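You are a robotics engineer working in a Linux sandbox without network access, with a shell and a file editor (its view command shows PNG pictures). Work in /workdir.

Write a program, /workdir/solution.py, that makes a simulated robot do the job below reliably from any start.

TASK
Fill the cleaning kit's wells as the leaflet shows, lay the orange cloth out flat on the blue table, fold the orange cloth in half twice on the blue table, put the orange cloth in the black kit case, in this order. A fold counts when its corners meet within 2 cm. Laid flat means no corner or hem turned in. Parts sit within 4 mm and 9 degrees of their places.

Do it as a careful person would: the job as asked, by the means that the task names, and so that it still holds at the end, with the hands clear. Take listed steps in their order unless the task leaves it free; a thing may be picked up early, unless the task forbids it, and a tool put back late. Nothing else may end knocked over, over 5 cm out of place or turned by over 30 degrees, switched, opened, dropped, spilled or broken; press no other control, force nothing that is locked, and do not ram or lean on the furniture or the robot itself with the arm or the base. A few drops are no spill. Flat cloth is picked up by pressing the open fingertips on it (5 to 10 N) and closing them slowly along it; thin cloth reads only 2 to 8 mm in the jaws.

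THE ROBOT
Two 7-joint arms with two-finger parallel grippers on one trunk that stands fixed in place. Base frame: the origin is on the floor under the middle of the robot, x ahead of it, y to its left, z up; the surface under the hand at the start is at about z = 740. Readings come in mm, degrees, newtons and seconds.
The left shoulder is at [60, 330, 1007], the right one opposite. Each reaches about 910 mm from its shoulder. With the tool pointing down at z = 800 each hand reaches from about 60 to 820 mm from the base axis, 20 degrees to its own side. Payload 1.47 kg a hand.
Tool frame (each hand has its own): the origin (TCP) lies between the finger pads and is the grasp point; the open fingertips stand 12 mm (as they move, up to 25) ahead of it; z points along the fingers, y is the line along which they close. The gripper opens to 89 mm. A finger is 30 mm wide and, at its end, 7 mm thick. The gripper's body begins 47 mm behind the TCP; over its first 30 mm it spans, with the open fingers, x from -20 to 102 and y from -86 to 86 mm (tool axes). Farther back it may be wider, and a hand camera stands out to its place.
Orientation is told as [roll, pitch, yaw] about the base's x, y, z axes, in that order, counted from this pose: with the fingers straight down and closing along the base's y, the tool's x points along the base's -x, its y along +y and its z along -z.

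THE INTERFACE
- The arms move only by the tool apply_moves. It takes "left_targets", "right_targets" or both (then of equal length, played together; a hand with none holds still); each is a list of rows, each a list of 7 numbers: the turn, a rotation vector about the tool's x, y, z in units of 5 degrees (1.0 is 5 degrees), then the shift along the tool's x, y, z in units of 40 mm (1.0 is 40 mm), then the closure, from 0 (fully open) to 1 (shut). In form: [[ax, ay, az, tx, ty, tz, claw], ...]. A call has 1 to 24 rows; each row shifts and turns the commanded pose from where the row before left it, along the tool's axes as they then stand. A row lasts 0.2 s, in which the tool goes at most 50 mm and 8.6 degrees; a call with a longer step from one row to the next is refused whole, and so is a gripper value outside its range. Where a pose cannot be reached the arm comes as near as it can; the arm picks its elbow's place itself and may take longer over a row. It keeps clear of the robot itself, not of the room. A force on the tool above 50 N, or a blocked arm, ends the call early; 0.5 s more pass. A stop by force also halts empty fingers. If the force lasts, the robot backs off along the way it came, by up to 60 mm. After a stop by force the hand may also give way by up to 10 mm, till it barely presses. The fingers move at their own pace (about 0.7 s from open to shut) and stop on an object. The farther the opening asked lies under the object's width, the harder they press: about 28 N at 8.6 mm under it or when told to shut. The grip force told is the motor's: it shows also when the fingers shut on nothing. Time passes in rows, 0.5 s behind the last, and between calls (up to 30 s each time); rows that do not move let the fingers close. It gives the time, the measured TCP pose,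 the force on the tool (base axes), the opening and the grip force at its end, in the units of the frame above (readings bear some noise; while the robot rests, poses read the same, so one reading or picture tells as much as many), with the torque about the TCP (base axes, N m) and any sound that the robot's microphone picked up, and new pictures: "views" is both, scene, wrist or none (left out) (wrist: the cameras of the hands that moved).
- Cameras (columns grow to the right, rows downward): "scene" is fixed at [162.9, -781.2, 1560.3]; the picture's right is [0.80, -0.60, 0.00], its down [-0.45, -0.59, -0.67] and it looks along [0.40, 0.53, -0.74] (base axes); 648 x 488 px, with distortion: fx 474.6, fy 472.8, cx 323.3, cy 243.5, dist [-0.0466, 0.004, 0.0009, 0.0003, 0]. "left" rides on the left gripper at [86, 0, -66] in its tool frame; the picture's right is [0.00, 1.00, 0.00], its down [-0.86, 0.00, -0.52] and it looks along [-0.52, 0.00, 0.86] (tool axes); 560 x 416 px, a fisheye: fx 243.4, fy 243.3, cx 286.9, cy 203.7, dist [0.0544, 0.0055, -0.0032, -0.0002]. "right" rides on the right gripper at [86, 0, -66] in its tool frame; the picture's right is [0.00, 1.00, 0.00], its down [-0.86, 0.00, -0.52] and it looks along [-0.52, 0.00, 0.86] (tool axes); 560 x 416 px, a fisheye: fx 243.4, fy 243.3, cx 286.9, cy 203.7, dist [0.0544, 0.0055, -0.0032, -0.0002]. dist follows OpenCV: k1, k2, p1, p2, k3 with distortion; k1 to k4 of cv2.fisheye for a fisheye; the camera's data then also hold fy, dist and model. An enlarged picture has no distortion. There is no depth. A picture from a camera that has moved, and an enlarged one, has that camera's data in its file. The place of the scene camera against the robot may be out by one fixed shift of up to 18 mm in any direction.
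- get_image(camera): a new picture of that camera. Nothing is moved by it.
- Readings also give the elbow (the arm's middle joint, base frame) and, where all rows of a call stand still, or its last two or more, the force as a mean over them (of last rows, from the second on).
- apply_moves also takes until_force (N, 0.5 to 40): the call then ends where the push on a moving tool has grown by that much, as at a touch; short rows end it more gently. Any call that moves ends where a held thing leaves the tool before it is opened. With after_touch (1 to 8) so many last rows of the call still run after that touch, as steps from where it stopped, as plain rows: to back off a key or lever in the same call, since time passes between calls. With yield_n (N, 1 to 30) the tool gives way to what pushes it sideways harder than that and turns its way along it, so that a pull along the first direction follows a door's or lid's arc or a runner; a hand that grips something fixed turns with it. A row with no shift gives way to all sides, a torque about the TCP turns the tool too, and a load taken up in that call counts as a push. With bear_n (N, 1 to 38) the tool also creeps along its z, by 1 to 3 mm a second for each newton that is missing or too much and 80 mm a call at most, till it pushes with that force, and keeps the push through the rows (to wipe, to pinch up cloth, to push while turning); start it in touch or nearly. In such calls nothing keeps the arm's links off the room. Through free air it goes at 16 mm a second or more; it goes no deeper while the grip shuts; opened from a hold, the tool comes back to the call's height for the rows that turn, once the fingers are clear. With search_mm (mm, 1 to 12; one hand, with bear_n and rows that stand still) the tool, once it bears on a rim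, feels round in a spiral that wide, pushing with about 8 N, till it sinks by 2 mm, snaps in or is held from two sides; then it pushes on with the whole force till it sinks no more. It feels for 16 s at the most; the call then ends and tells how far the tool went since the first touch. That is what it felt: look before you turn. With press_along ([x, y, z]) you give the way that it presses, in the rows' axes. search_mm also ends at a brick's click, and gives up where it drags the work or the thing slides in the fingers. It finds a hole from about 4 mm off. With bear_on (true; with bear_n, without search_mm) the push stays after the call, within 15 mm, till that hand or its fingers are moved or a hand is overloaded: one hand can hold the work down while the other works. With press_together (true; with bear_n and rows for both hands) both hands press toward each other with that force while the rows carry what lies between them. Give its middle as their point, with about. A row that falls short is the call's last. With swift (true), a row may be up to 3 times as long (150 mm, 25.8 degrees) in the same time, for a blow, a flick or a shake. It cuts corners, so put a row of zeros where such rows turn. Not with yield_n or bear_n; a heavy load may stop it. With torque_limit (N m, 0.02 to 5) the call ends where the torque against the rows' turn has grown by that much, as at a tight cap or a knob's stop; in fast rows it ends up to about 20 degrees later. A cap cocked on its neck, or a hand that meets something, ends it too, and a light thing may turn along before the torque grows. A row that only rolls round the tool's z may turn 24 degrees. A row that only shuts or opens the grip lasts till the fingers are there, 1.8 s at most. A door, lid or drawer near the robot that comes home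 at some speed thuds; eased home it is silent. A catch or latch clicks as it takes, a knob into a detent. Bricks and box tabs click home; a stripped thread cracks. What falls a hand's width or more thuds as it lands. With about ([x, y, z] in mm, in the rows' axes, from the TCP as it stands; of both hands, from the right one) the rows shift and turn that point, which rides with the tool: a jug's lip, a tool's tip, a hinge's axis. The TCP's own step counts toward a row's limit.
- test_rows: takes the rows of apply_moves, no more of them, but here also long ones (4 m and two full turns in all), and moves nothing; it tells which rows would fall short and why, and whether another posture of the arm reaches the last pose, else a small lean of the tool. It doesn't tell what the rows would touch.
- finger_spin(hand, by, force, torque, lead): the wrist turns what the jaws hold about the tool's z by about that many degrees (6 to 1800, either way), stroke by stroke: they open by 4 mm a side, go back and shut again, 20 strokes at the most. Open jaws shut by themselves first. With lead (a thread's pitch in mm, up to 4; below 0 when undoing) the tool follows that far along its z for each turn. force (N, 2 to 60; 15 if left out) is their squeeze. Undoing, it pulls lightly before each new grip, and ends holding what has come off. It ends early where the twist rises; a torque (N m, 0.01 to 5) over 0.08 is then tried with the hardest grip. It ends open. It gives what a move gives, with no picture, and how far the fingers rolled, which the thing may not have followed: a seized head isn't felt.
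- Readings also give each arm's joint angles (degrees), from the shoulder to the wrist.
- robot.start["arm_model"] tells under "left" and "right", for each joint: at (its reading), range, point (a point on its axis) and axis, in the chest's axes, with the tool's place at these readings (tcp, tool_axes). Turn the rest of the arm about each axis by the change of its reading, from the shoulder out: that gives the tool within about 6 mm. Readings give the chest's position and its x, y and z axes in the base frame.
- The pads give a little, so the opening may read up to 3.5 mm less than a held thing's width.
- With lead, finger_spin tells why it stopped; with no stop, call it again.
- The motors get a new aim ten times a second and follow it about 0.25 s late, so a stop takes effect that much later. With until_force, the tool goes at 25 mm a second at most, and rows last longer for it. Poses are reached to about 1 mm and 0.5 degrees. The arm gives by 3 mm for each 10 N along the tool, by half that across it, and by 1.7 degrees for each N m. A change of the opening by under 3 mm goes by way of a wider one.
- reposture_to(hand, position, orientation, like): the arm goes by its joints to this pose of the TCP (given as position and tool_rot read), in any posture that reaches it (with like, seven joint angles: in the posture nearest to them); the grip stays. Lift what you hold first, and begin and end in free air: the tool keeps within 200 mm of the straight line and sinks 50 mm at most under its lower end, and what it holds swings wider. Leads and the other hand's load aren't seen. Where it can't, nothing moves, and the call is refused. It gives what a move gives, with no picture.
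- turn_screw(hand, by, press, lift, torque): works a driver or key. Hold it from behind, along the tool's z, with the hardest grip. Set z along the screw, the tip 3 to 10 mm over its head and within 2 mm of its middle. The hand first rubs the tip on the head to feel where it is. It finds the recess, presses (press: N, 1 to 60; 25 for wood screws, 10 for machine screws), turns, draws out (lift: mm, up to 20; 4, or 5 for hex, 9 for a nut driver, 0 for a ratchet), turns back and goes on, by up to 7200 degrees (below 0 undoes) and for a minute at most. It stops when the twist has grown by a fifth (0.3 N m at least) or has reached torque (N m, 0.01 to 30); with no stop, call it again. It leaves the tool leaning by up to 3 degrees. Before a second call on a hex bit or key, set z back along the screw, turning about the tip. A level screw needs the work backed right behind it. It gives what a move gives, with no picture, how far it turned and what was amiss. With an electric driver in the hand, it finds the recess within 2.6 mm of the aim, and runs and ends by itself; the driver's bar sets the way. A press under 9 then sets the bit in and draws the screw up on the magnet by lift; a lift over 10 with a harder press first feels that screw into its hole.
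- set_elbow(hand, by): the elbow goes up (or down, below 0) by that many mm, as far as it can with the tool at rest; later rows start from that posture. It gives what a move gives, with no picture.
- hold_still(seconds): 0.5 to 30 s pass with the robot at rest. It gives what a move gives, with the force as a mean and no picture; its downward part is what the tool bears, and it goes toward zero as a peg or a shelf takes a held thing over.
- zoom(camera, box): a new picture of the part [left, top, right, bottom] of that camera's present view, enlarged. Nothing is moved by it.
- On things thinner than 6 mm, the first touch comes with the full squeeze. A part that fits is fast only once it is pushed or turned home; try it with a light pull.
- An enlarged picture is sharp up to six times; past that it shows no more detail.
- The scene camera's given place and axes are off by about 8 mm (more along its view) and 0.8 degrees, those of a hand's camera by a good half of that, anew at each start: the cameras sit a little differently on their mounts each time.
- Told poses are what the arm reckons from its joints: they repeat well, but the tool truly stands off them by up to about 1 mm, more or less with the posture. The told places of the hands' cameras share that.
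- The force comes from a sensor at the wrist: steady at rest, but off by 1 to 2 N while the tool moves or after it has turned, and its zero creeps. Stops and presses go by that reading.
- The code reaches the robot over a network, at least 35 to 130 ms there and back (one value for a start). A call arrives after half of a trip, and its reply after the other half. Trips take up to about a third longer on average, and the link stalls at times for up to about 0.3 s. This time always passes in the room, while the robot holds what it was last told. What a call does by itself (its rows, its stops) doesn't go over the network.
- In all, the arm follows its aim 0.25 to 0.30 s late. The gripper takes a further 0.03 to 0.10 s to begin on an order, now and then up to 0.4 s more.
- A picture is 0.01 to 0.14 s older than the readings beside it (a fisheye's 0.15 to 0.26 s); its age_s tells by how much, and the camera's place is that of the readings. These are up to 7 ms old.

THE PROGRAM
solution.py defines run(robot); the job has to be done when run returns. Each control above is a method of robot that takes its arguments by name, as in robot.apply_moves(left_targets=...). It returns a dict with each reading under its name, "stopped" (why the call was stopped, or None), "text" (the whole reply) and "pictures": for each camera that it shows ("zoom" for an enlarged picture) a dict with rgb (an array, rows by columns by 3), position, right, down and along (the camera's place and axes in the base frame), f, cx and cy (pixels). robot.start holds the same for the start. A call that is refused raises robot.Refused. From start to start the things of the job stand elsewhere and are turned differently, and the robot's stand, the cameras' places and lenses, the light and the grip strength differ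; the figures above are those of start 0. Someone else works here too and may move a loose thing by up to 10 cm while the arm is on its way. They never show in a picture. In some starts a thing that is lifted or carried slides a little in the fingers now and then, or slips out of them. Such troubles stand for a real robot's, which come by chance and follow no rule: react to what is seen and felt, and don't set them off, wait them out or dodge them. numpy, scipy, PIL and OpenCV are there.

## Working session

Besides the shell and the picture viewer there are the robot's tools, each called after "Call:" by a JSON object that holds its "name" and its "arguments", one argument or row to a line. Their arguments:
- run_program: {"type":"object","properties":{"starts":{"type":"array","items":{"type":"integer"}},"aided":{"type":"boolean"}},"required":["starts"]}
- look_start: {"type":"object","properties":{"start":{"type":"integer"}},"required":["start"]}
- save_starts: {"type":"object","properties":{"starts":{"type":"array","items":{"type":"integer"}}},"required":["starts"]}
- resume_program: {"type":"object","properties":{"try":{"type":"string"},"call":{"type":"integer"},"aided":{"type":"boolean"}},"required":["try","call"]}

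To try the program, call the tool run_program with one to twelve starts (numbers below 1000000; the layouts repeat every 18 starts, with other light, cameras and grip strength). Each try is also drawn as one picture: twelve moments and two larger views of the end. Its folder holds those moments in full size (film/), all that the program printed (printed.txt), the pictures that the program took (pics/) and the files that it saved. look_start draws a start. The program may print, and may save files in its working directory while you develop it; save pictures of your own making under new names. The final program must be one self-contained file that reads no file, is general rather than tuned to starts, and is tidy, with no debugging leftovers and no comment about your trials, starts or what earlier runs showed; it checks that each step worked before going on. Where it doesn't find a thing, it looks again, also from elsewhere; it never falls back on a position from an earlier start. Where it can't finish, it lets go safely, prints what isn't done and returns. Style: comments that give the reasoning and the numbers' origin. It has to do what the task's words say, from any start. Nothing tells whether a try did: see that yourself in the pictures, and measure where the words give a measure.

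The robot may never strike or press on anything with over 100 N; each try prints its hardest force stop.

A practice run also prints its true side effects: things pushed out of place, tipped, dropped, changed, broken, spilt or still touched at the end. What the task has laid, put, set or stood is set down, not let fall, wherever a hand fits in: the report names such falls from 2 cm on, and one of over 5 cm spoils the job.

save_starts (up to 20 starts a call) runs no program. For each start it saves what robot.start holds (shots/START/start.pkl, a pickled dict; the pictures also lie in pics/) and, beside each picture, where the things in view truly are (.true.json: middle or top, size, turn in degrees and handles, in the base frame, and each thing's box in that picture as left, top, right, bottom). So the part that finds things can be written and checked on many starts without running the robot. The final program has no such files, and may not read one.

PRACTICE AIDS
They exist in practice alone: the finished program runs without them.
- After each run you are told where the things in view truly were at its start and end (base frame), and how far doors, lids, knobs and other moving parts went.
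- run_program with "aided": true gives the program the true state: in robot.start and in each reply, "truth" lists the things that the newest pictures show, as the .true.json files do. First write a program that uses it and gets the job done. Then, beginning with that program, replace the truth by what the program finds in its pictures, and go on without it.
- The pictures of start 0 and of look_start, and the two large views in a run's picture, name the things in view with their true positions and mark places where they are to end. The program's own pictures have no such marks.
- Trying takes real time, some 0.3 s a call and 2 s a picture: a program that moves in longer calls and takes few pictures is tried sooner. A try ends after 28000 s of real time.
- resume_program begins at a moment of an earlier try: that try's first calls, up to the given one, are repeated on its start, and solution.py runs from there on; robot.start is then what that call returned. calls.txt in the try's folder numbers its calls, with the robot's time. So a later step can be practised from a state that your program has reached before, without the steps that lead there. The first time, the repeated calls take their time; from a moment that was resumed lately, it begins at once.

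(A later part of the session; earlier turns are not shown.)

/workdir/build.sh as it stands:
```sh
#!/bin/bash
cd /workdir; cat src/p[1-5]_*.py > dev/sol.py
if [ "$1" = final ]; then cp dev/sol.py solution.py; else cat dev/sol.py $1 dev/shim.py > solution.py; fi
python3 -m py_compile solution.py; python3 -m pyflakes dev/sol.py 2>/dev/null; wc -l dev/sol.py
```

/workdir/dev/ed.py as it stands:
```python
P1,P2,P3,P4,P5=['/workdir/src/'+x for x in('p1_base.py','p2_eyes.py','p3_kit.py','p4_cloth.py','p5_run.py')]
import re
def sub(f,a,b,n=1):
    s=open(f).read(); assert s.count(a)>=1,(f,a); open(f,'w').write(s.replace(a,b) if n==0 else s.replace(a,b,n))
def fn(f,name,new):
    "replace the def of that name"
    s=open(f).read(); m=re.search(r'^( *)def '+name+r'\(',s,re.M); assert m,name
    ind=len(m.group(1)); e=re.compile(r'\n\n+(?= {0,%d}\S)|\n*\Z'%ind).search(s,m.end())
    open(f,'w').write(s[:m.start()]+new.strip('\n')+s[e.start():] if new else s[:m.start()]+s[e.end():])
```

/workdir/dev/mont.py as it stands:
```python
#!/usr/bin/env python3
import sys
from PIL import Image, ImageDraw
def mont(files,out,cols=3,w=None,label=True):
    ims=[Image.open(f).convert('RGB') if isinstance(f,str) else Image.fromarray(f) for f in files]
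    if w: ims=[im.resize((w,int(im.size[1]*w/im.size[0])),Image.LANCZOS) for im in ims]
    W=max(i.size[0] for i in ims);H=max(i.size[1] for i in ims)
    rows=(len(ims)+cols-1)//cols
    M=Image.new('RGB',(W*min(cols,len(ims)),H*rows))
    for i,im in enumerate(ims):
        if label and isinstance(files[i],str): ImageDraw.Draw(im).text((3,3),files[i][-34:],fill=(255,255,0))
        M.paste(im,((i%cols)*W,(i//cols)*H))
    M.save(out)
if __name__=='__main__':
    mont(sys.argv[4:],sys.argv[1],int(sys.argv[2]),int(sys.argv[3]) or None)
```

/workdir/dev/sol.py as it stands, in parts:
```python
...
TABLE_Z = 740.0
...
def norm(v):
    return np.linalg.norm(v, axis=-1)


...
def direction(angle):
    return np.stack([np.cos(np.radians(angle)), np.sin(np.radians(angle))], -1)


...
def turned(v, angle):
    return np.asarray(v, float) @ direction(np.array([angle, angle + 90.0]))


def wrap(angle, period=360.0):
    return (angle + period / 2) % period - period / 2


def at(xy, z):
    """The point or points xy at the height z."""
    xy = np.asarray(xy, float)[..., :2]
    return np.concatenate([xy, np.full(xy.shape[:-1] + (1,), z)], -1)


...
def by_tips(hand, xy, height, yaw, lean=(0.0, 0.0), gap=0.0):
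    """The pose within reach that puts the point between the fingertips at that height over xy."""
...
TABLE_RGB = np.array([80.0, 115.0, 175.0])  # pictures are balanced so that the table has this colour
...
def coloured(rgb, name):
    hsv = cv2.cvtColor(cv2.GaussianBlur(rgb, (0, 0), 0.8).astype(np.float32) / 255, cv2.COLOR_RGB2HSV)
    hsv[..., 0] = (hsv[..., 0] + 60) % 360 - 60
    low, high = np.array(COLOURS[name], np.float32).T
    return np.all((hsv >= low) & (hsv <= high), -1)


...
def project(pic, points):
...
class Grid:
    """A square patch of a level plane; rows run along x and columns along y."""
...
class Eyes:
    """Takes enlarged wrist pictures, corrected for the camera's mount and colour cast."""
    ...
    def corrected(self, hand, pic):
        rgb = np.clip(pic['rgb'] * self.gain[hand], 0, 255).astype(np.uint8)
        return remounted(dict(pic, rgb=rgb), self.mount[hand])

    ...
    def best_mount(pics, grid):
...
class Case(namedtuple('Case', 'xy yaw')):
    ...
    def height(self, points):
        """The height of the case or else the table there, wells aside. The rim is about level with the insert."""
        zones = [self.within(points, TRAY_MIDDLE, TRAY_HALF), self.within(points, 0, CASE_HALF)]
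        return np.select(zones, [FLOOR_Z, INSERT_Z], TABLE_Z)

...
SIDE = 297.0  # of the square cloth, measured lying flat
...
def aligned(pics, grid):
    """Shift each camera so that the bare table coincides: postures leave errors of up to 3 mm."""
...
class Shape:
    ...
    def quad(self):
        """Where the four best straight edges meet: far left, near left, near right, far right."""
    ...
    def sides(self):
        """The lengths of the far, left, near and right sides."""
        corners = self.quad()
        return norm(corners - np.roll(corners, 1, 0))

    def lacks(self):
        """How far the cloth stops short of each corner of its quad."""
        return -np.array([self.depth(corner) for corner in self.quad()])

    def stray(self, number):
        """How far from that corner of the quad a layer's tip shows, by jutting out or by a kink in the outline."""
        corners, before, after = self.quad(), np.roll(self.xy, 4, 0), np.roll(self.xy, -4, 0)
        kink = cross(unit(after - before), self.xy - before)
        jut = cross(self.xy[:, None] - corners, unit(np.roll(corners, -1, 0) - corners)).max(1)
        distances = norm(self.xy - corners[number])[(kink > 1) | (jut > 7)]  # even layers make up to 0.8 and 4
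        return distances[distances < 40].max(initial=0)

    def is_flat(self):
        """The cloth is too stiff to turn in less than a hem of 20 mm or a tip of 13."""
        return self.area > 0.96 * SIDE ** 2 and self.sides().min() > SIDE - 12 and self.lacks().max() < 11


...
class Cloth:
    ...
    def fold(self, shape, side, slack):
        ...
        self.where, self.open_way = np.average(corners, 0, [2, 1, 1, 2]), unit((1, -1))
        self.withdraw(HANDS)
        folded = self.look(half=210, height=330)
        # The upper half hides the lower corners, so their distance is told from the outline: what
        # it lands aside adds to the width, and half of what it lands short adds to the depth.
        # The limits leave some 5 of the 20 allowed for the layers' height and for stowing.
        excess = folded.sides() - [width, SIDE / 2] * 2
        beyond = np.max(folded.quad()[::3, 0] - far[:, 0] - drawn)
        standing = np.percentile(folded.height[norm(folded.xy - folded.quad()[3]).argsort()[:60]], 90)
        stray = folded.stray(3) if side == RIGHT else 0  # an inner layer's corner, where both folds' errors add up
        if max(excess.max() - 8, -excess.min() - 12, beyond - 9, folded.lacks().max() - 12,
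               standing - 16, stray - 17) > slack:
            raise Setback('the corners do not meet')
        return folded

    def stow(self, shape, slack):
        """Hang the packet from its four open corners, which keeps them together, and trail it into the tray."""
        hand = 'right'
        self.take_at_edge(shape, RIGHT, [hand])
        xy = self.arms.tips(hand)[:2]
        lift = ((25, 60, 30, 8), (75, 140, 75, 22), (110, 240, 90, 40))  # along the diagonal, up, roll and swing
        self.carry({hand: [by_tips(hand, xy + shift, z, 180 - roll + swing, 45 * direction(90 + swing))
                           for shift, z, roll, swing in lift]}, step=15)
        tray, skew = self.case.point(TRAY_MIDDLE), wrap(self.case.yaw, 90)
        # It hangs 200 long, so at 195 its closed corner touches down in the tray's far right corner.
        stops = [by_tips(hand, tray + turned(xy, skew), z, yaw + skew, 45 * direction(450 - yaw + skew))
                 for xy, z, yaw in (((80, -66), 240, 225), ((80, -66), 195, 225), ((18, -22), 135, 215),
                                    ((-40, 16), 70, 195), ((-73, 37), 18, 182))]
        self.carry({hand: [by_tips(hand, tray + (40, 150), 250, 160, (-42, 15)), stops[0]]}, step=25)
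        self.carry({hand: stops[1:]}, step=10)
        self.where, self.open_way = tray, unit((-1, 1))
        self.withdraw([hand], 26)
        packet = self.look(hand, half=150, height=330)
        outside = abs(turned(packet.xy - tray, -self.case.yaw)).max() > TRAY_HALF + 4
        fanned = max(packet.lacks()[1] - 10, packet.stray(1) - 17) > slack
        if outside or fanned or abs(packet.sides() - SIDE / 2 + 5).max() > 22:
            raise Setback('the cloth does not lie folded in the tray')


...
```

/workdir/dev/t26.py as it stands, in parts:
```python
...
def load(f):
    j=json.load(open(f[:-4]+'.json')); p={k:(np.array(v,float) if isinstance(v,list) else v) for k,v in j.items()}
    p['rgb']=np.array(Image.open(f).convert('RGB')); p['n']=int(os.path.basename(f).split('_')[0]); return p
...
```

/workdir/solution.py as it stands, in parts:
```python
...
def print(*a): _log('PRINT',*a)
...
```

Call:
{"name": "resume_program", "arguments": {
  "try": "072_start299",
  "call": 319
}}

```text
start 299: the program ran to its end; ended at 736 s after 23 calls; force stops 0; side effects: none; picture: runs/084_start299/film.png
truly, at the start (base frame, mm): solvent bottle middle [543.0, 55.0, 784.0], turned -87.0 degrees; swab tube middle [616.0, 95.0, 781.0], turned -34.0 degrees; reel cleaner middle [638.0, -83.0, 776.0], turned -155.0 degrees; orange cloth middle [465.0, 391.0, 759.0], its own corners [[398.0, 460.0, 741.0], [461.0, 400.0, 741.0], [403.0, 354.0, 751.0], [546.0, 485.0, 741.0]], 26% lying open; blue table top [580.0, 150.0, 740.0], turned -90.0 degrees; black kit case top [408.0, -246.0, 744.0], turned 1.0 degrees; black kit case middle [444.0, -245.0, 755.0], turned 1.0 degrees
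truly, at the end (base frame, mm): solvent bottle middle [546.0, -180.0, 787.0], turned 1.0 degrees; swab tube middle [546.0, -241.0, 785.0], turned 2.0 degrees; reel cleaner middle [548.0, -302.0, 780.0], turned 2.0 degrees; orange cloth middle [405.0, -250.0, 748.0], its own corners [[339.0, -179.0, 748.0], [336.0, -180.0, 752.0], [333.0, -178.0, 746.0], [343.0, -175.0, 747.0]], 26% lying open; blue table top [580.0, 150.0, 740.0], turned -90.0 degrees; black kit case top [408.0, -246.0, 744.0], turned 1.0 degrees; black kit case middle [444.0, -245.0, 755.0], turned 1.0 degrees; leaflet middle [799.0, -99.0, 873.0], turned -88.0 degrees
```

```bash
cd /workdir && dev/M 2 6 6 330
```

```text
VARIANT t=[408.,-246.],k=1,p=[((58,-122),240,228),((58,-122),185,228),((44,-92),152,225),((24,-58),118,218),((-22,-5),72,200),((-70,35),18,182)]
VARIANT t=[408.,-246.],k=1,p=[((90,-112),240,215),((90,-112),185,215),((70,-82),152,213),((42,-48),118,210),((-16,-2),72,198),((-70,35),18,182)]
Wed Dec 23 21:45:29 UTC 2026
```

View /workdir/pics/a.png

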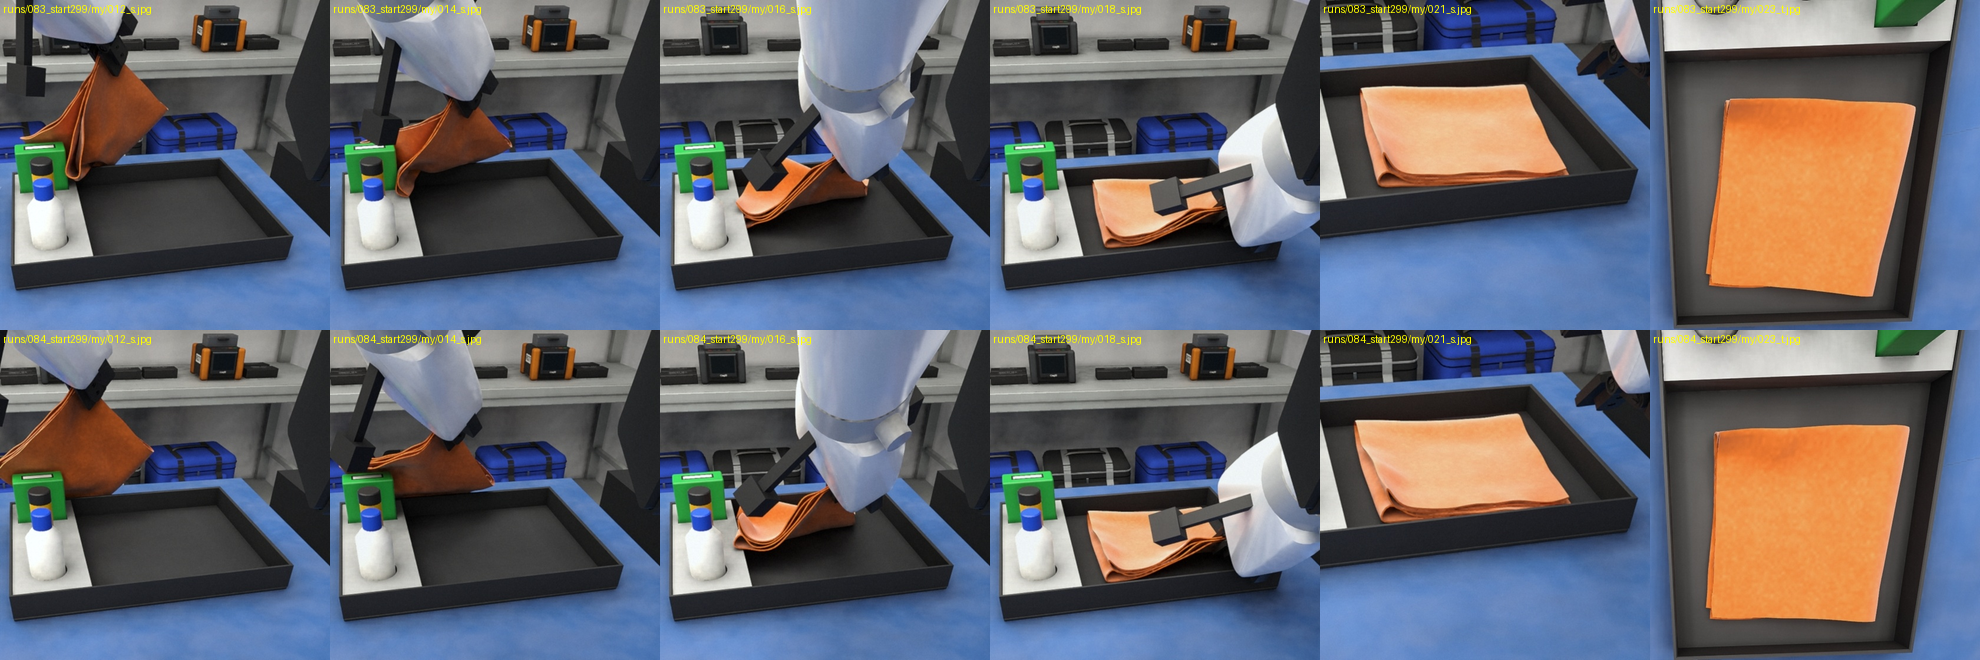

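```bash
cd /workdir && cat > dev/_e.py <<'E'
from ed import *
sub(P4,'''    def is_flat(self):''','''    def height_near(self, xy):
        """How high the nearest 60 mm of the outline stand, stray readings aside."""
        return np.percentile(self.height[norm(self.xy - xy).argsort()[:60]], 90)

    def is_flat(self):''')
sub(P4,'''        standing = np.percentile(folded.height[norm(folded.xy - folded.quad()[3]).argsort()[:60]], 90)
''','''        standing = folded.height_near(folded.quad()[3])
''')
sub(P4,'''        # It hangs 200 long, so at 195 its closed corner touches down in the tray's far right corner.
        stops = [by_tips(hand, tray + turned(xy, skew), z, yaw + skew, 45 * direction(450 - yaw + skew))
                 for xy, z, yaw in (((80, -66), 240, 225), ((80, -66), 195, 225), ((18, -22), 135, 215),
                                    ((-40, 16), 70, 195), ((-73, 37), 18, 182))]
''','''        # Set on the tray's floor, it would open like a book and ruck its lower half. So it is let down
        # just beyond the far rim, or the right one if the wells are there, and the rim wipes it shut.
        start = (90, -112) if abs(wrap(self.case.yaw)) < 45 else (120, -78)
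        end = np.array([-70, 34])  # where the fingertips hold a packet that lies in the tray's middle
        # What is left of the way in x and y, the height and the yaw. The packet hangs 180 long.
        way = ((1, 240, 210), (1, 185, 210), ((0.7, 0.55), 118, 208), ((0.32, 0.25), 72, 197), (0, 18, 182))
        stops = [by_tips(hand, tray + turned(end + (start - end) * rest, skew), z, yaw + skew,
                         45 * direction(450 - yaw + skew)) for rest, z, yaw in way]
''')
sub(P4,'''        fanned = max(packet.lacks()[1] - 10, packet.stray(1) - 17) > slack
        if outside or fanned or abs(packet.sides() - SIDE / 2 + 5).max() > 22:
''','''        fanned = max(packet.lacks()[1] - 10, packet.stray(1) - 17, packet.stray(0) - 20) > slack
        # A smooth packet's open side stands up to 13 high, and its rounded closed corner lacks up to 17.
        rucked = max(packet.height_near(packet.quad()[:2].mean(0)) - 20, packet.lacks().max() - 25) > slack
        if outside or fanned or rucked or abs(packet.sides() - SIDE / 2 + 5).max() > 22:
''')
E
(cd dev && python3 _e.py) && ./build.sh final && cp solution.py final_085.py && diff final_072.py final_085.py; awk 'length>120' solution.py
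cd dev; python3 - <<'E'
from sol import *
import pickle,glob
for f in sorted(glob.glob('/tmp/sh_072*')):
    s=pickle.load(open(f,'rb'))[-1]
    print(f[-7:-4],round(s.height_near(s.quad()[:2].mean(0))),round(s.stray(0)),round(s.lacks().max()))
end=np.array([-70,34])
for start in ((90,-112),(120,-78)):
    print([turned(end+(start-end)*r,0).round().tolist() for r in (1,(0.7,0.55),(0.32,0.25),0)])
E
```

```text
1742 dev/sol.py
1175a1176,1179
>     def height_near(self, xy):
>         """How high the nearest 60 mm of the outline stand, stray readings aside."""
>         return np.percentile(self.height[norm(self.xy - xy).argsort()[:60]], 90)
> 
1658c1662
<         standing = np.percentile(folded.height[norm(folded.xy - folded.quad()[3]).argsort()[:60]], 90)
---
>         standing = folded.height_near(folded.quad()[3])
1674,1677c1678,1685
<         # It hangs 200 long, so at 195 its closed corner touches down in the tray's far right corner.
<         stops = [by_tips(hand, tray + turned(xy, skew), z, yaw + skew, 45 * direction(450 - yaw + skew))
<                  for xy, z, yaw in (((80, -66), 240, 225), ((80, -66), 195, 225), ((18, -22), 135, 215),
<                                     ((-40, 16), 70, 195), ((-73, 37), 18, 182))]
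---
>         # Set on the tray's floor, it would open like a book and ruck its lower half. So it is let down
>         # just beyond the far rim, or the right one if the wells are there, and the rim wipes it shut.
>         start = (90, -112) if abs(wrap(self.case.yaw)) < 45 else (120, -78)
>         end = np.array([-70, 34])  # where the fingertips hold a packet that lies in the tray's middle
>         # What is left of the way in x and y, the height and the yaw. The packet hangs 180 long.
>         way = ((1, 240, 210), (1, 185, 210), ((0.7, 0.55), 118, 208), ((0.32, 0.25), 72, 197), (0, 18, 182))
>         stops = [by_tips(hand, tray + turned(end + (start - end) * rest, skew), z, yaw + skew,
>                          45 * direction(450 - yaw + skew)) for rest, z, yaw in way]
1684,1685c1692,1695
<         fanned = max(packet.lacks()[1] - 10, packet.stray(1) - 17) > slack
<         if outside or fanned or abs(packet.sides() - SIDE / 2 + 5).max() > 22:
---
>         fanned = max(packet.lacks()[1] - 10, packet.stray(1) - 17, packet.stray(0) - 20) > slack
>         # A smooth packet's open side stands up to 13 high, and its rounded closed corner lacks up to 17.
>         rucked = max(packet.height_near(packet.quad()[:2].mean(0)) - 20, packet.lacks().max() - 25) > slack
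>         if outside or fanned or rucked or abs(packet.sides() - SIDE / 2 + 5).max() > 22:
294 27 0 8
295 11 0 12
296 6 0 14
297 12 0 12
298 8 0 12
299 8 0 11
300 24 21 9
301 19 24 17
302 11 0 14
303 8 0 14
304 13 0 16
305 15 16 12
[[90.0, -112.0], [42.0, -46.0], [-19.0, -2.0], [-70.0, 34.0]]
[[120.0, -78.0], [63.0, -28.0], [-9.0, 6.0], [-70.0, 34.0]]
```

Call:
{"name": "run_program", "arguments": {
  "starts": [306,307,308,309,310,311,312,313,314,315,316,317]
}}

```text
start 306: the program ran to its end; ended at 1926 s after 820 calls; force stops 0; side effects: none; picture: runs/085_start306/film.png
truly, at the start (base frame, mm): solvent bottle middle [653.0, -310.0, 784.0], turned 165.0 degrees; swab tube middle [674.0, -152.0, 781.0], turned 86.0 degrees; reel cleaner middle [671.0, -207.0, 776.0], turned -148.0 degrees; orange cloth middle [622.0, 219.0, 757.0], its own corners [[572.0, 295.0, 746.0], [615.0, 216.0, 741.0], [558.0, 186.0, 757.0], [682.0, 321.0, 741.0]], 26% lying open; blue table top [680.0, 50.0, 740.0], turned -90.0 degrees; black kit case top [490.0, -204.0, 744.0], turned -90.0 degrees; black kit case middle [490.0, -240.0, 755.0], turned -90.0 degrees; leaflet middle [857.0, -239.0, 873.0], turned -83.0 degrees
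truly, at the end (base frame, mm): solvent bottle middle [553.0, -342.0, 787.0], turned -90.0 degrees; swab tube middle [493.0, -341.0, 785.0], turned -89.0 degrees; reel cleaner middle [430.0, -342.0, 780.0], turned -89.0 degrees; orange cloth middle [493.0, -199.0, 748.0], its own corners [[420.0, -138.0, 752.0], [414.0, -136.0, 745.0], [417.0, -132.0, 746.0], [423.0, -138.0, 748.0]], 26% lying open; blue table top [680.0, 50.0, 740.0], turned -90.0 degrees; black kit case top [490.0, -204.0, 744.0], turned -90.0 degrees; black kit case middle [490.0, -240.0, 755.0], turned -90.0 degrees
folding the cloth: the corners do not meet
laying the cloth flat: the hem is not in the fingers
laying the cloth flat: the hem is not in the fingers
all done

start 307: the program ran to its end; ended at 864 s after 400 calls; force stops 0; side effects: none; picture: runs/085_start307/film.png
truly, at the start (base frame, mm): solvent bottle middle [537.0, -41.0, 784.0], turned 46.0 degrees; swab tube middle [670.0, -228.0, 781.0], turned -96.0 degrees; reel cleaner middle [629.0, -166.0, 776.0], turned -54.0 degrees; orange cloth middle [458.0, 291.0, 760.0], its own corners [[374.0, 351.0, 745.0], [448.0, 292.0, 741.0], [411.0, 231.0, 757.0], [523.0, 401.0, 741.0]], 26% lying open; blue table top [630.0, 50.0, 740.0], turned -90.0 degrees; black kit case top [440.0, -204.0, 744.0], turned -90.0 degrees
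truly, at the end (base frame, mm): solvent bottle middle [502.0, -343.0, 787.0], turned -89.0 degrees; swab tube middle [442.0, -343.0, 785.0], turned -89.0 degrees; reel cleaner middle [381.0, -342.0, 780.0], turned -90.0 degrees; orange cloth middle [435.0, -201.0, 748.0], its own corners [[361.0, -132.0, 745.0], [363.0, -131.0, 747.0], [364.0, -134.0, 751.0], [361.0, -139.0, 753.0]], 26% lying open; blue table top [630.0, 50.0, 740.0], turned -90.0 degrees; black kit case top [440.0, -204.0, 744.0], turned -90.0 degrees; black kit case middle [440.0, -240.0, 755.0], turned -90.0 degrees
all done

start 308: the program ran to its end; ended at 1042 s after 475 calls; force stops 0; side effects: none; picture: runs/085_start308/film.png
truly, at the start (base frame, mm): solvent bottle middle [680.0, -24.0, 784.0], turned 11.0 degrees; swab tube middle [710.0, -333.0, 781.0], turned -45.0 degrees; reel cleaner middle [627.0, -67.0, 776.0], turned 90.0 degrees; orange cloth middle [570.0, 229.0, 762.0], its own corners [[528.0, 309.0, 748.0], [550.0, 232.0, 742.0], [522.0, 230.0, 758.0], [668.0, 296.0, 741.0]], 24% lying open; blue table top [680.0, 100.0, 740.0], turned -90.0 degrees; black kit case top [490.0, -154.0, 744.0], turned -90.0 degrees
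truly, at the end (base frame, mm): solvent bottle middle [551.0, -291.0, 787.0], turned -90.0 degrees; swab tube middle [491.0, -293.0, 785.0], turned -92.0 degrees; reel cleaner middle [431.0, -291.0, 780.0], turned -90.0 degrees; orange cloth middle [488.0, -147.0, 749.0], its own corners [[411.0, -78.0, 745.0], [414.0, -92.0, 750.0], [414.0, -85.0, 748.0], [415.0, -79.0, 747.0]], 26% lying open; blue table top [680.0, 100.0, 740.0], turned -90.0 degrees; black kit case top [490.0, -154.0, 744.0], turned -90.0 degrees; black kit case middle [490.0, -190.0, 755.0], turned -90.0 degrees
swab tube: stopped in row 3 (right hand): the held thing left the tool; the commanded pose is now the measured one
swab tube: it has fallen over
swab tube: stopped in row 8 (right hand): the held thing left the tool; the commanded pose is now the measured one
swab tube: it has fallen over
swab tube: it has fallen over
all done

start 309: the program ran to its end; ended at 689 s after 320 calls; force stops 0; side effects: none; picture: runs/085_start309/film.png
truly, at the start (base frame, mm): solvent bottle middle [631.0, -355.0, 784.0], turned 75.0 degrees; swab tube middle [706.0, -317.0, 781.0], turned -6.0 degrees; reel cleaner middle [725.0, -165.0, 776.0], turned 62.0 degrees; orange cloth middle [508.0, 220.0, 761.0], its own corners [[413.0, 243.0, 752.0], [482.0, 205.0, 743.0], [539.0, 124.0, 784.0], [545.0, 347.0, 741.0]], 28% lying open; blue table top [680.0, 0.0, 740.0], turned -90.0 degrees; black kit case top [490.0, -254.0, 744.0], turned -90.0 degrees; black kit case middle [490.0, -290.0, 755.0], turned -90.0 degrees
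truly, at the end (base frame, mm): solvent bottle middle [551.0, -392.0, 787.0], turned -89.0 degrees; swab tube middle [492.0, -393.0, 785.0], turned -90.0 degrees; reel cleaner middle [430.0, -393.0, 780.0], turned -91.0 degrees; orange cloth middle [489.0, -251.0, 748.0], its own corners [[411.0, -185.0, 745.0], [413.0, -192.0, 750.0], [414.0, -186.0, 748.0], [412.0, -184.0, 747.0]], 26% lying open; blue table top [680.0, 0.0, 740.0], turned -90.0 degrees; black kit case top [490.0, -254.0, 744.0], turned -90.0 degrees; black kit case middle [490.0, -290.0, 755.0], turned -90.0 degrees
all done

start 310: the program ran to its end; ended at 695 s after 309 calls; force stops 0; side effects: none; picture: runs/085_start310/film.png
truly, at the start (base frame, mm): solvent bottle middle [627.0, 14.0, 784.0], turned 64.0 degrees; swab tube middle [694.0, -134.0, 781.0], turned -88.0 degrees; reel cleaner middle [501.0, -49.0, 776.0], turned -50.0 degrees; orange cloth middle [490.0, 271.0, 760.0], its own corners [[418.0, 324.0, 754.0], [483.0, 266.0, 741.0], [466.0, 242.0, 796.0], [532.0, 374.0, 741.0]], 28% lying open; blue table top [630.0, 50.0, 740.0], turned -90.0 degrees; black kit case top [440.0, -204.0, 744.0], turned -90.0 degrees
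truly, at the end (base frame, mm): solvent bottle middle [501.0, -343.0, 787.0], turned -90.0 degrees; swab tube middle [442.0, -342.0, 785.0], turned -91.0 degrees; reel cleaner middle [381.0, -343.0, 780.0], turned -90.0 degrees; orange cloth middle [439.0, -200.0, 748.0], its own corners [[362.0, -135.0, 745.0], [363.0, -142.0, 749.0], [366.0, -136.0, 748.0], [363.0, -133.0, 746.0]], 26% lying open; blue table top [630.0, 50.0, 740.0], turned -90.0 degrees; black kit case top [440.0, -204.0, 744.0], turned -90.0 degrees; black kit case middle [440.0, -240.0, 755.0], turned -90.0 degrees
all done

start 311: the program ran to its end; ended at 3198 s after 1318 calls; force stops 0; side effects: none; picture: runs/085_start311/film.png
truly, at the start (base frame, mm): solvent bottle middle [693.0, -269.0, 784.0], turned -67.0 degrees; swab tube middle [524.0, -36.0, 781.0], turned 71.0 degrees; reel cleaner middle [626.0, -447.0, 776.0], turned 17.0 degrees; orange cloth middle [603.0, 328.0, 761.0], its own corners [[553.0, 406.0, 751.0], [573.0, 321.0, 742.0], [526.0, 288.0, 741.0], [687.0, 381.0, 741.0]], 22% lying open; blue table top [680.0, 50.0, 740.0], turned -90.0 degrees; black kit case top [490.0, -204.0, 744.0], turned -90.0 degrees
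truly, at the end (base frame, mm): solvent bottle middle [553.0, -343.0, 787.0], turned -91.0 degrees; swab tube middle [493.0, -341.0, 785.0], turned -90.0 degrees; reel cleaner middle [431.0, -341.0, 780.0], turned -90.0 degrees; orange cloth middle [491.0, -200.0, 748.0], its own corners [[417.0, -137.0, 752.0], [415.0, -136.0, 751.0], [412.0, -136.0, 747.0], [416.0, -140.0, 753.0]], 26% lying open; blue table top [680.0, 50.0, 740.0], turned -90.0 degrees; black kit case top [490.0, -204.0, 744.0], turned -90.0 degrees; black kit case middle [490.0, -240.0, 755.0], turned -90.0 degrees
laying the cloth flat: the hem is not in the fingers
laying the cloth flat: the hem is not in the fingers
folding the cloth: the corners do not meet
folding the cloth: the corners do not meet
all done

start 312: the program ran to its end; ended at 745 s after 342 calls; force stops 0; side effects: none; picture: runs/085_start312/film.png
truly, at the start (base frame, mm): solvent bottle middle [772.0, -178.0, 784.0], turned -80.0 degrees; swab tube middle [632.0, -241.0, 781.0], turned -50.0 degrees; reel cleaner middle [650.0, -147.0, 776.0], turned -125.0 degrees; orange cloth middle [637.0, 254.0, 761.0], its own corners [[560.0, 306.0, 745.0], [633.0, 255.0, 741.0], [591.0, 197.0, 751.0], [675.0, 352.0, 741.0]], 26% lying open; blue table top [680.0, 50.0, 740.0], turned -90.0 degrees; black kit case top [490.0, -204.0, 744.0], turned -90.0 degrees; black kit case middle [490.0, -240.0, 755.0], turned -90.0 degrees; leaflet middle [906.0, -230.0, 873.0], turned -90.0 degrees
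truly, at the end (base frame, mm): solvent bottle middle [551.0, -343.0, 787.0], turned -89.0 degrees; swab tube middle [493.0, -342.0, 785.0], turned -88.0 degrees; reel cleaner middle [429.0, -343.0, 780.0], turned -89.0 degrees; orange cloth middle [491.0, -204.0, 748.0], its own corners [[417.0, -141.0, 749.0], [415.0, -146.0, 753.0], [412.0, -139.0, 746.0], [414.0, -140.0, 748.0]], 26% lying open; blue table top [680.0, 50.0, 740.0], turned -90.0 degrees; black kit case top [490.0, -204.0, 744.0], turned -90.0 degrees; black kit case middle [490.0, -241.0, 755.0], turned -90.0 degrees
all done

start 313: the program ran to its end; ended at 772 s after 349 calls; force stops 0; side effects: none; picture: runs/085_start313/film.png
truly, at the start (base frame, mm): solvent bottle middle [596.0, -453.0, 784.0], turned -128.0 degrees; swab tube middle [600.0, -164.0, 781.0], turned -80.0 degrees; reel cleaner middle [660.0, -323.0, 776.0], turned -153.0 degrees; orange cloth middle [560.0, 223.0, 760.0], its own corners [[465.0, 248.0, 745.0], [535.0, 204.0, 743.0], [538.0, 180.0, 763.0], [597.0, 333.0, 741.0]], 28% lying open; blue table top [630.0, 0.0, 740.0], turned -90.0 degrees; black kit case top [440.0, -254.0, 744.0], turned -90.0 degrees; black kit case middle [440.0, -290.0, 755.0], turned -90.0 degrees
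truly, at the end (base frame, mm): solvent bottle middle [501.0, -392.0, 787.0], turned -89.0 degrees; swab tube middle [442.0, -393.0, 785.0], turned -90.0 degrees; reel cleaner middle [381.0, -392.0, 780.0], turned -90.0 degrees; orange cloth middle [439.0, -255.0, 748.0], its own corners [[368.0, -185.0, 746.0], [370.0, -182.0, 747.0], [370.0, -185.0, 749.0], [367.0, -188.0, 745.0]], 26% lying open; blue table top [630.0, 0.0, 740.0], turned -90.0 degrees; black kit case top [440.0, -254.0, 744.0], turned -90.0 degrees; black kit case middle [440.0, -290.0, 755.0], turned -90.0 degrees
reel cleaner: stopped in row 5 (right hand): the held thing left the tool; the commanded pose is now the measured one
all done

start 314: the program ran to its end; ended at 647 s after 295 calls; force stops 0; side effects: none; picture: runs/085_start314/film.png
truly, at the start (base frame, mm): solvent bottle middle [619.0, -145.0, 784.0], turned -22.0 degrees; swab tube middle [497.0, 12.0, 781.0], turned 122.0 degrees; reel cleaner middle [627.0, -321.0, 776.0], turned -85.0 degrees; orange cloth middle [477.0, 284.0, 760.0], its own corners [[394.0, 337.0, 751.0], [457.0, 282.0, 741.0], [451.0, 176.0, 742.0], [566.0, 378.0, 741.0]], 30% lying open; blue table top [580.0, 50.0, 740.0], turned -90.0 degrees; black kit case top [390.0, -204.0, 744.0], turned -90.0 degrees; black kit case middle [390.0, -240.0, 755.0], turned -90.0 degrees
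truly, at the end (base frame, mm): solvent bottle middle [452.0, -343.0, 787.0], turned -89.0 degrees; swab tube middle [392.0, -343.0, 785.0], turned -90.0 degrees; reel cleaner middle [331.0, -342.0, 780.0], turned -90.0 degrees; orange cloth middle [386.0, -202.0, 748.0], its own corners [[312.0, -132.0, 745.0], [314.0, -138.0, 749.0], [315.0, -137.0, 748.0], [315.0, -129.0, 746.0]], 26% lying open; blue table top [580.0, 50.0, 740.0], turned -90.0 degrees; black kit case top [390.0, -204.0, 744.0], turned -90.0 degrees; black kit case middle [390.0, -240.0, 755.0], turned -90.0 degrees; leaflet middle [783.0, -254.0, 873.0], turned -94.0 degrees
all done

start 315: the program ran to its end; ended at 687 s after 313 calls; force stops 0; side effects: none; picture: runs/085_start315/film.png
truly, at the start (base frame, mm): solvent bottle middle [554.0, -192.0, 784.0], turned -25.0 degrees; swab tube middle [607.0, -64.0, 781.0], turned 113.0 degrees; reel cleaner middle [578.0, 102.0, 776.0], turned 12.0 degrees; orange cloth middle [485.0, 337.0, 759.0], its own corners [[421.0, 406.0, 751.0], [480.0, 346.0, 741.0], [425.0, 300.0, 745.0], [563.0, 425.0, 741.0]], 27% lying open; blue table top [580.0, 150.0, 740.0], turned -90.0 degrees; black kit case top [390.0, -104.0, 744.0], turned -90.0 degrees; black kit case middle [390.0, -140.0, 755.0], turned -90.0 degrees; leaflet middle [770.0, -97.0, 873.0], turned -96.0 degrees
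truly, at the end (base frame, mm): solvent bottle middle [453.0, -242.0, 787.0], turned -89.0 degrees; swab tube middle [393.0, -242.0, 785.0], turned -90.0 degrees; reel cleaner middle [331.0, -243.0, 780.0], turned -91.0 degrees; orange cloth middle [389.0, -98.0, 748.0], its own corners [[312.0, -31.0, 745.0], [313.0, -42.0, 751.0], [315.0, -37.0, 748.0], [310.0, -32.0, 746.0]], 26% lying open; blue table top [580.0, 150.0, 740.0], turned -90.0 degrees; black kit case top [390.0, -104.0, 744.0], turned -90.0 degrees; black kit case middle [390.0, -140.0, 755.0], turned -90.0 degrees
swab tube: stopped in row 1 (right hand): the held thing left the tool; the commanded pose is now the measured one
all done

start 316: the program ran to its end; ended at 747 s after 334 calls; force stops 0; side effects: none; picture: runs/085_start316/film.png
truly, at the start (base frame, mm): solvent bottle middle [618.0, -240.0, 784.0], turned 92.0 degrees; swab tube middle [561.0, -54.0, 781.0], turned 76.0 degrees; reel cleaner middle [547.0, -149.0, 776.0], turned -161.0 degrees; orange cloth middle [464.0, 319.0, 763.0], its own corners [[417.0, 395.0, 748.0], [450.0, 317.0, 741.0], [405.0, 286.0, 741.0], [548.0, 385.0, 741.0]], 24% lying open; blue table top [580.0, 150.0, 740.0], turned -90.0 degrees; black kit case top [390.0, -104.0, 744.0], turned -90.0 degrees
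truly, at the end (base frame, mm): solvent bottle middle [453.0, -242.0, 787.0], turned -91.0 degrees; swab tube middle [392.0, -241.0, 785.0], turned -95.0 degrees; reel cleaner middle [331.0, -242.0, 780.0], turned -90.0 degrees; orange cloth middle [392.0, -98.0, 749.0], its own corners [[314.0, -39.0, 747.0], [314.0, -43.0, 754.0], [314.0, -33.0, 745.0], [316.0, -35.0, 747.0]], 26% lying open; blue table top [580.0, 150.0, 740.0], turned -90.0 degrees; black kit case top [390.0, -103.0, 744.0], turned -90.0 degrees; black kit case middle [390.0, -140.0, 755.0], turned -90.0 degrees
all done

start 317: the program ran to its end; ended at 805 s after 364 calls; force stops 0; side effects: none; picture: runs/085_start317/film.png
truly, at the start (base frame, mm): solvent bottle middle [543.0, 54.0, 784.0], turned -87.0 degrees; swab tube middle [616.0, 94.0, 781.0], turned -34.0 degrees; reel cleaner middle [638.0, -83.0, 776.0], turned -155.0 degrees; orange cloth middle [465.0, 390.0, 759.0], its own corners [[398.0, 460.0, 741.0], [461.0, 399.0, 741.0], [403.0, 354.0, 751.0], [546.0, 485.0, 741.0]], 26% lying open; blue table top [580.0, 150.0, 740.0], turned -90.0 degrees; black kit case top [407.0, -246.0, 744.0], turned 1.0 degrees; black kit case middle [444.0, -245.0, 755.0], turned 1.0 degrees; leaflet middle [799.0, -99.0, 873.0], turned -88.0 degrees
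truly, at the end (base frame, mm): solvent bottle middle [546.0, -181.0, 787.0], turned 1.0 degrees; swab tube middle [547.0, -240.0, 785.0], turned 1.0 degrees; reel cleaner middle [548.0, -303.0, 780.0], turned 3.0 degrees; orange cloth middle [405.0, -247.0, 748.0], its own corners [[335.0, -173.0, 745.0], [334.0, -181.0, 749.0], [336.0, -178.0, 748.0], [336.0, -173.0, 746.0]], 26% lying open; blue table top [580.0, 150.0, 740.0], turned -90.0 degrees; black kit case top [408.0, -246.0, 744.0], turned 1.0 degrees; black kit case middle [444.0, -245.0, 755.0], turned 1.0 degrees
swab tube: stopped in row 1 (right hand): the held thing left the tool; the commanded pose is now the measured one
swab tube: it has fallen over
swab tube: it has fallen over
all done
```

```bash
cd /workdir; files=""; for s in $(seq 306 317); do f=$(ls runs/085_start$s/pics/*.png | sort -t/ -k4 -n | tail -3 | head -1); files="$files $f"; done; python3 dev/mont.py pics/a.png 4 480 $files; python3 - <<'E'
import numpy as np
K={306:[[420,-138,752],[414,-136,745],[417,-132,746],[423,-138,748]],
307:[[361,-132,745],[363,-131,747],[364,-134,751],[361,-139,753]],
308:[[411,-78,745],[414,-92,750],[414,-85,748],[415,-79,747]],
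309:[[411,-185,745],[413,-192,750],[414,-186,748],[412,-184,747]],
310:[[362,-135,745],[363,-142,749],[366,-136,748],[363,-133,746]],
311:[[417,-137,752],[415,-136,751],[412,-136,747],[416,-140,753]],
312:[[417,-141,749],[415,-146,753],[412,-139,746],[414,-140,748]],
313:[[368,-185,746],[370,-182,747],[370,-185,749],[367,-188,745]],
314:[[312,-132,745],[314,-138,749],[315,-137,748],[315,-129,746]],
315:[[312,-31,745],[313,-42,751],[315,-37,748],[310,-32,746]],
316:[[314,-39,747],[314,-43,754],[314,-33,745],[316,-35,747]],
317:[[335,-173,745],[334,-181,749],[336,-178,748],[336,-173,746]]}
print({s:round(float(np.linalg.norm(np.array(k)[:,None]-k,axis=-1).max()),1) for s,k in K.items()})
E
cd dev; python3 t26.py 085; python3 - <<'E'
from sol import *
import pickle,glob
for f in sorted(glob.glob('/tmp/sh_085*')):
    s=pickle.load(open(f,'rb'))[-1]
    print(f[-7:-4],'ruck',round(s.height_near(s.quad()[:2].mean(0))),'stray',round(s.stray(0)),round(s.stray(1)),'h0',round(s.height_near(s.quad()[0])),s.lacks().round(),s.sides().round())
E
```

```text
{306: 9.7, 307: 10.6, 308: 15.2, 309: 8.8, 310: 9.5, 311: 8.2, 312: 10.3, 313: 7.0, 314: 9.5, 315: 12.6, 316: 13.5, 317: 9.0}
[('085_start306', 6), ('085_start307', 7), ('085_start308', 6)]
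306 ruck 9 stray 5 0 h0 18 [3. 3. 2. 3.] [148. 151. 152. 150.]
307 ruck 13 stray 0 0 h0 12 [4. 3. 2. 3.] [152. 154. 151. 153.]
308 ruck 13 stray 19 0 h0 11 [5. 2. 3. 4.] [153. 151. 147. 152.]
309 ruck 9 stray 10 0 h0 8 [6. 2. 3. 2.] [149. 151. 150. 149.]
310 ruck 9 stray 12 0 h0 13 [5. 2. 2. 3.] [150. 150. 147. 149.]
311 ruck 11 stray 13 0 h0 10 [5. 2. 2. 3.] [151. 152. 146. 148.]
312 ruck 10 stray 12 0 h0 12 [5. 1. 2. 3.] [150. 153. 148. 151.]
313 ruck 16 stray 0 0 h0 11 [2. 2. 3. 5.] [150. 152. 149. 152.]
314 ruck 11 stray 7 0 h0 12 [5. 3. 2. 4.] [151. 153. 151. 152.]
315 ruck 11 stray 17 0 h0 9 [7. 1. 3. 5.] [151. 150. 146. 150.]
316 ruck 10 stray 0 0 h0 11 [4. 3. 3. 4.] [150. 152. 145. 152.]
317 ruck 9 stray 0 0 h0 9 [2. 4. 1. 4.] [151. 152. 151. 150.]
```

View /workdir/pics/a.png

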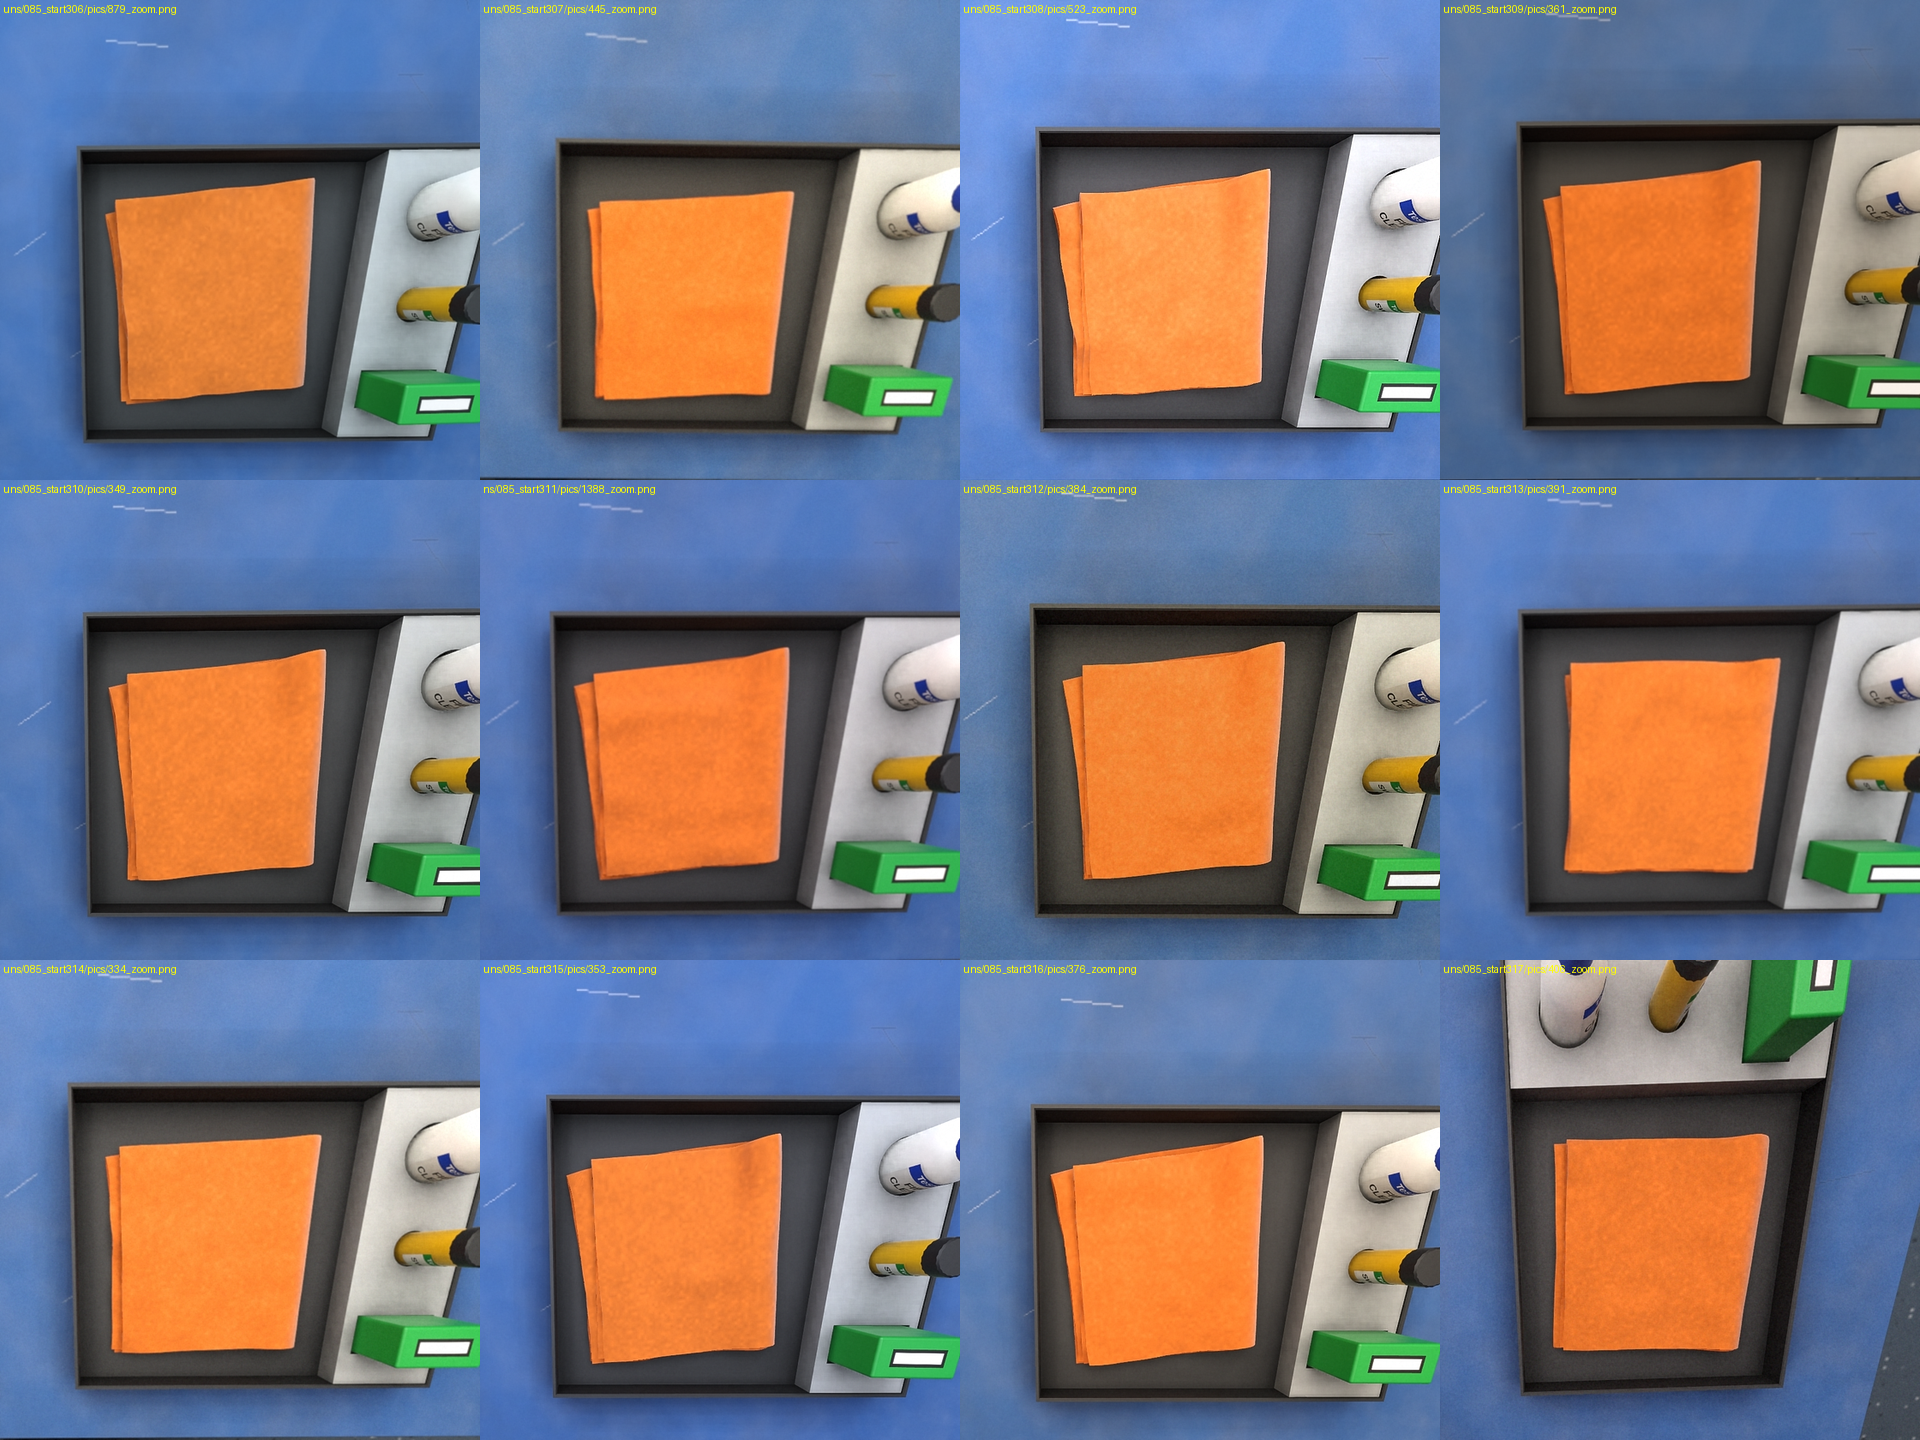

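```bash
cd /workdir/dev && cat > t33.py <<'E'
from t26 import *
rows=[]
for s in (308,315,316):
    d=f'/workdir/runs/085_start{s}'
    fs=sorted(glob.glob(d+'/pics/*_zoom.png'),key=lambda f:int(os.path.basename(f).split('_')[0]))
    P=[load(f) for f in fs[:8]][1::2]; E=Eyes.__new__(Eyes); h='right'
    t=np.concatenate([p['rgb'][coloured(p['rgb'],'table')] for p in P]); E.gain={h:TABLE_RGB/np.median(t,0)}; E.mount={h:E.best_mount(P,Grid((540,-200),280))}
    sh=pickle.load(open(f'/tmp/sh_085_start{s}.pkl','rb'))[-1]
    ps=aligned([E.corrected(h,load(f)) for f in fs[-3:]],Grid(sh.middle,210))
    c=sh.quad()[0]+(0,-8); row=[]; info=[]
    for p in ps:
        u,v=project(p,at([c],TABLE_Z+8))[0].astype(int); r=50
        im=cv2.resize(p['rgb'][v-r:v+r,u-r:u+r],(500,500),interpolation=cv2.INTER_CUBIC); row.append(im); info.append((p,u-r,v-r))
    rows.append(np.hstack(row)); pickle.dump(info,open(f'/tmp/tri{s}.pkl','wb'))
Image.fromarray(np.vstack(rows)).save('/workdir/pics/a.png')
E
python3 t33.py
```

```text
(no output)
```

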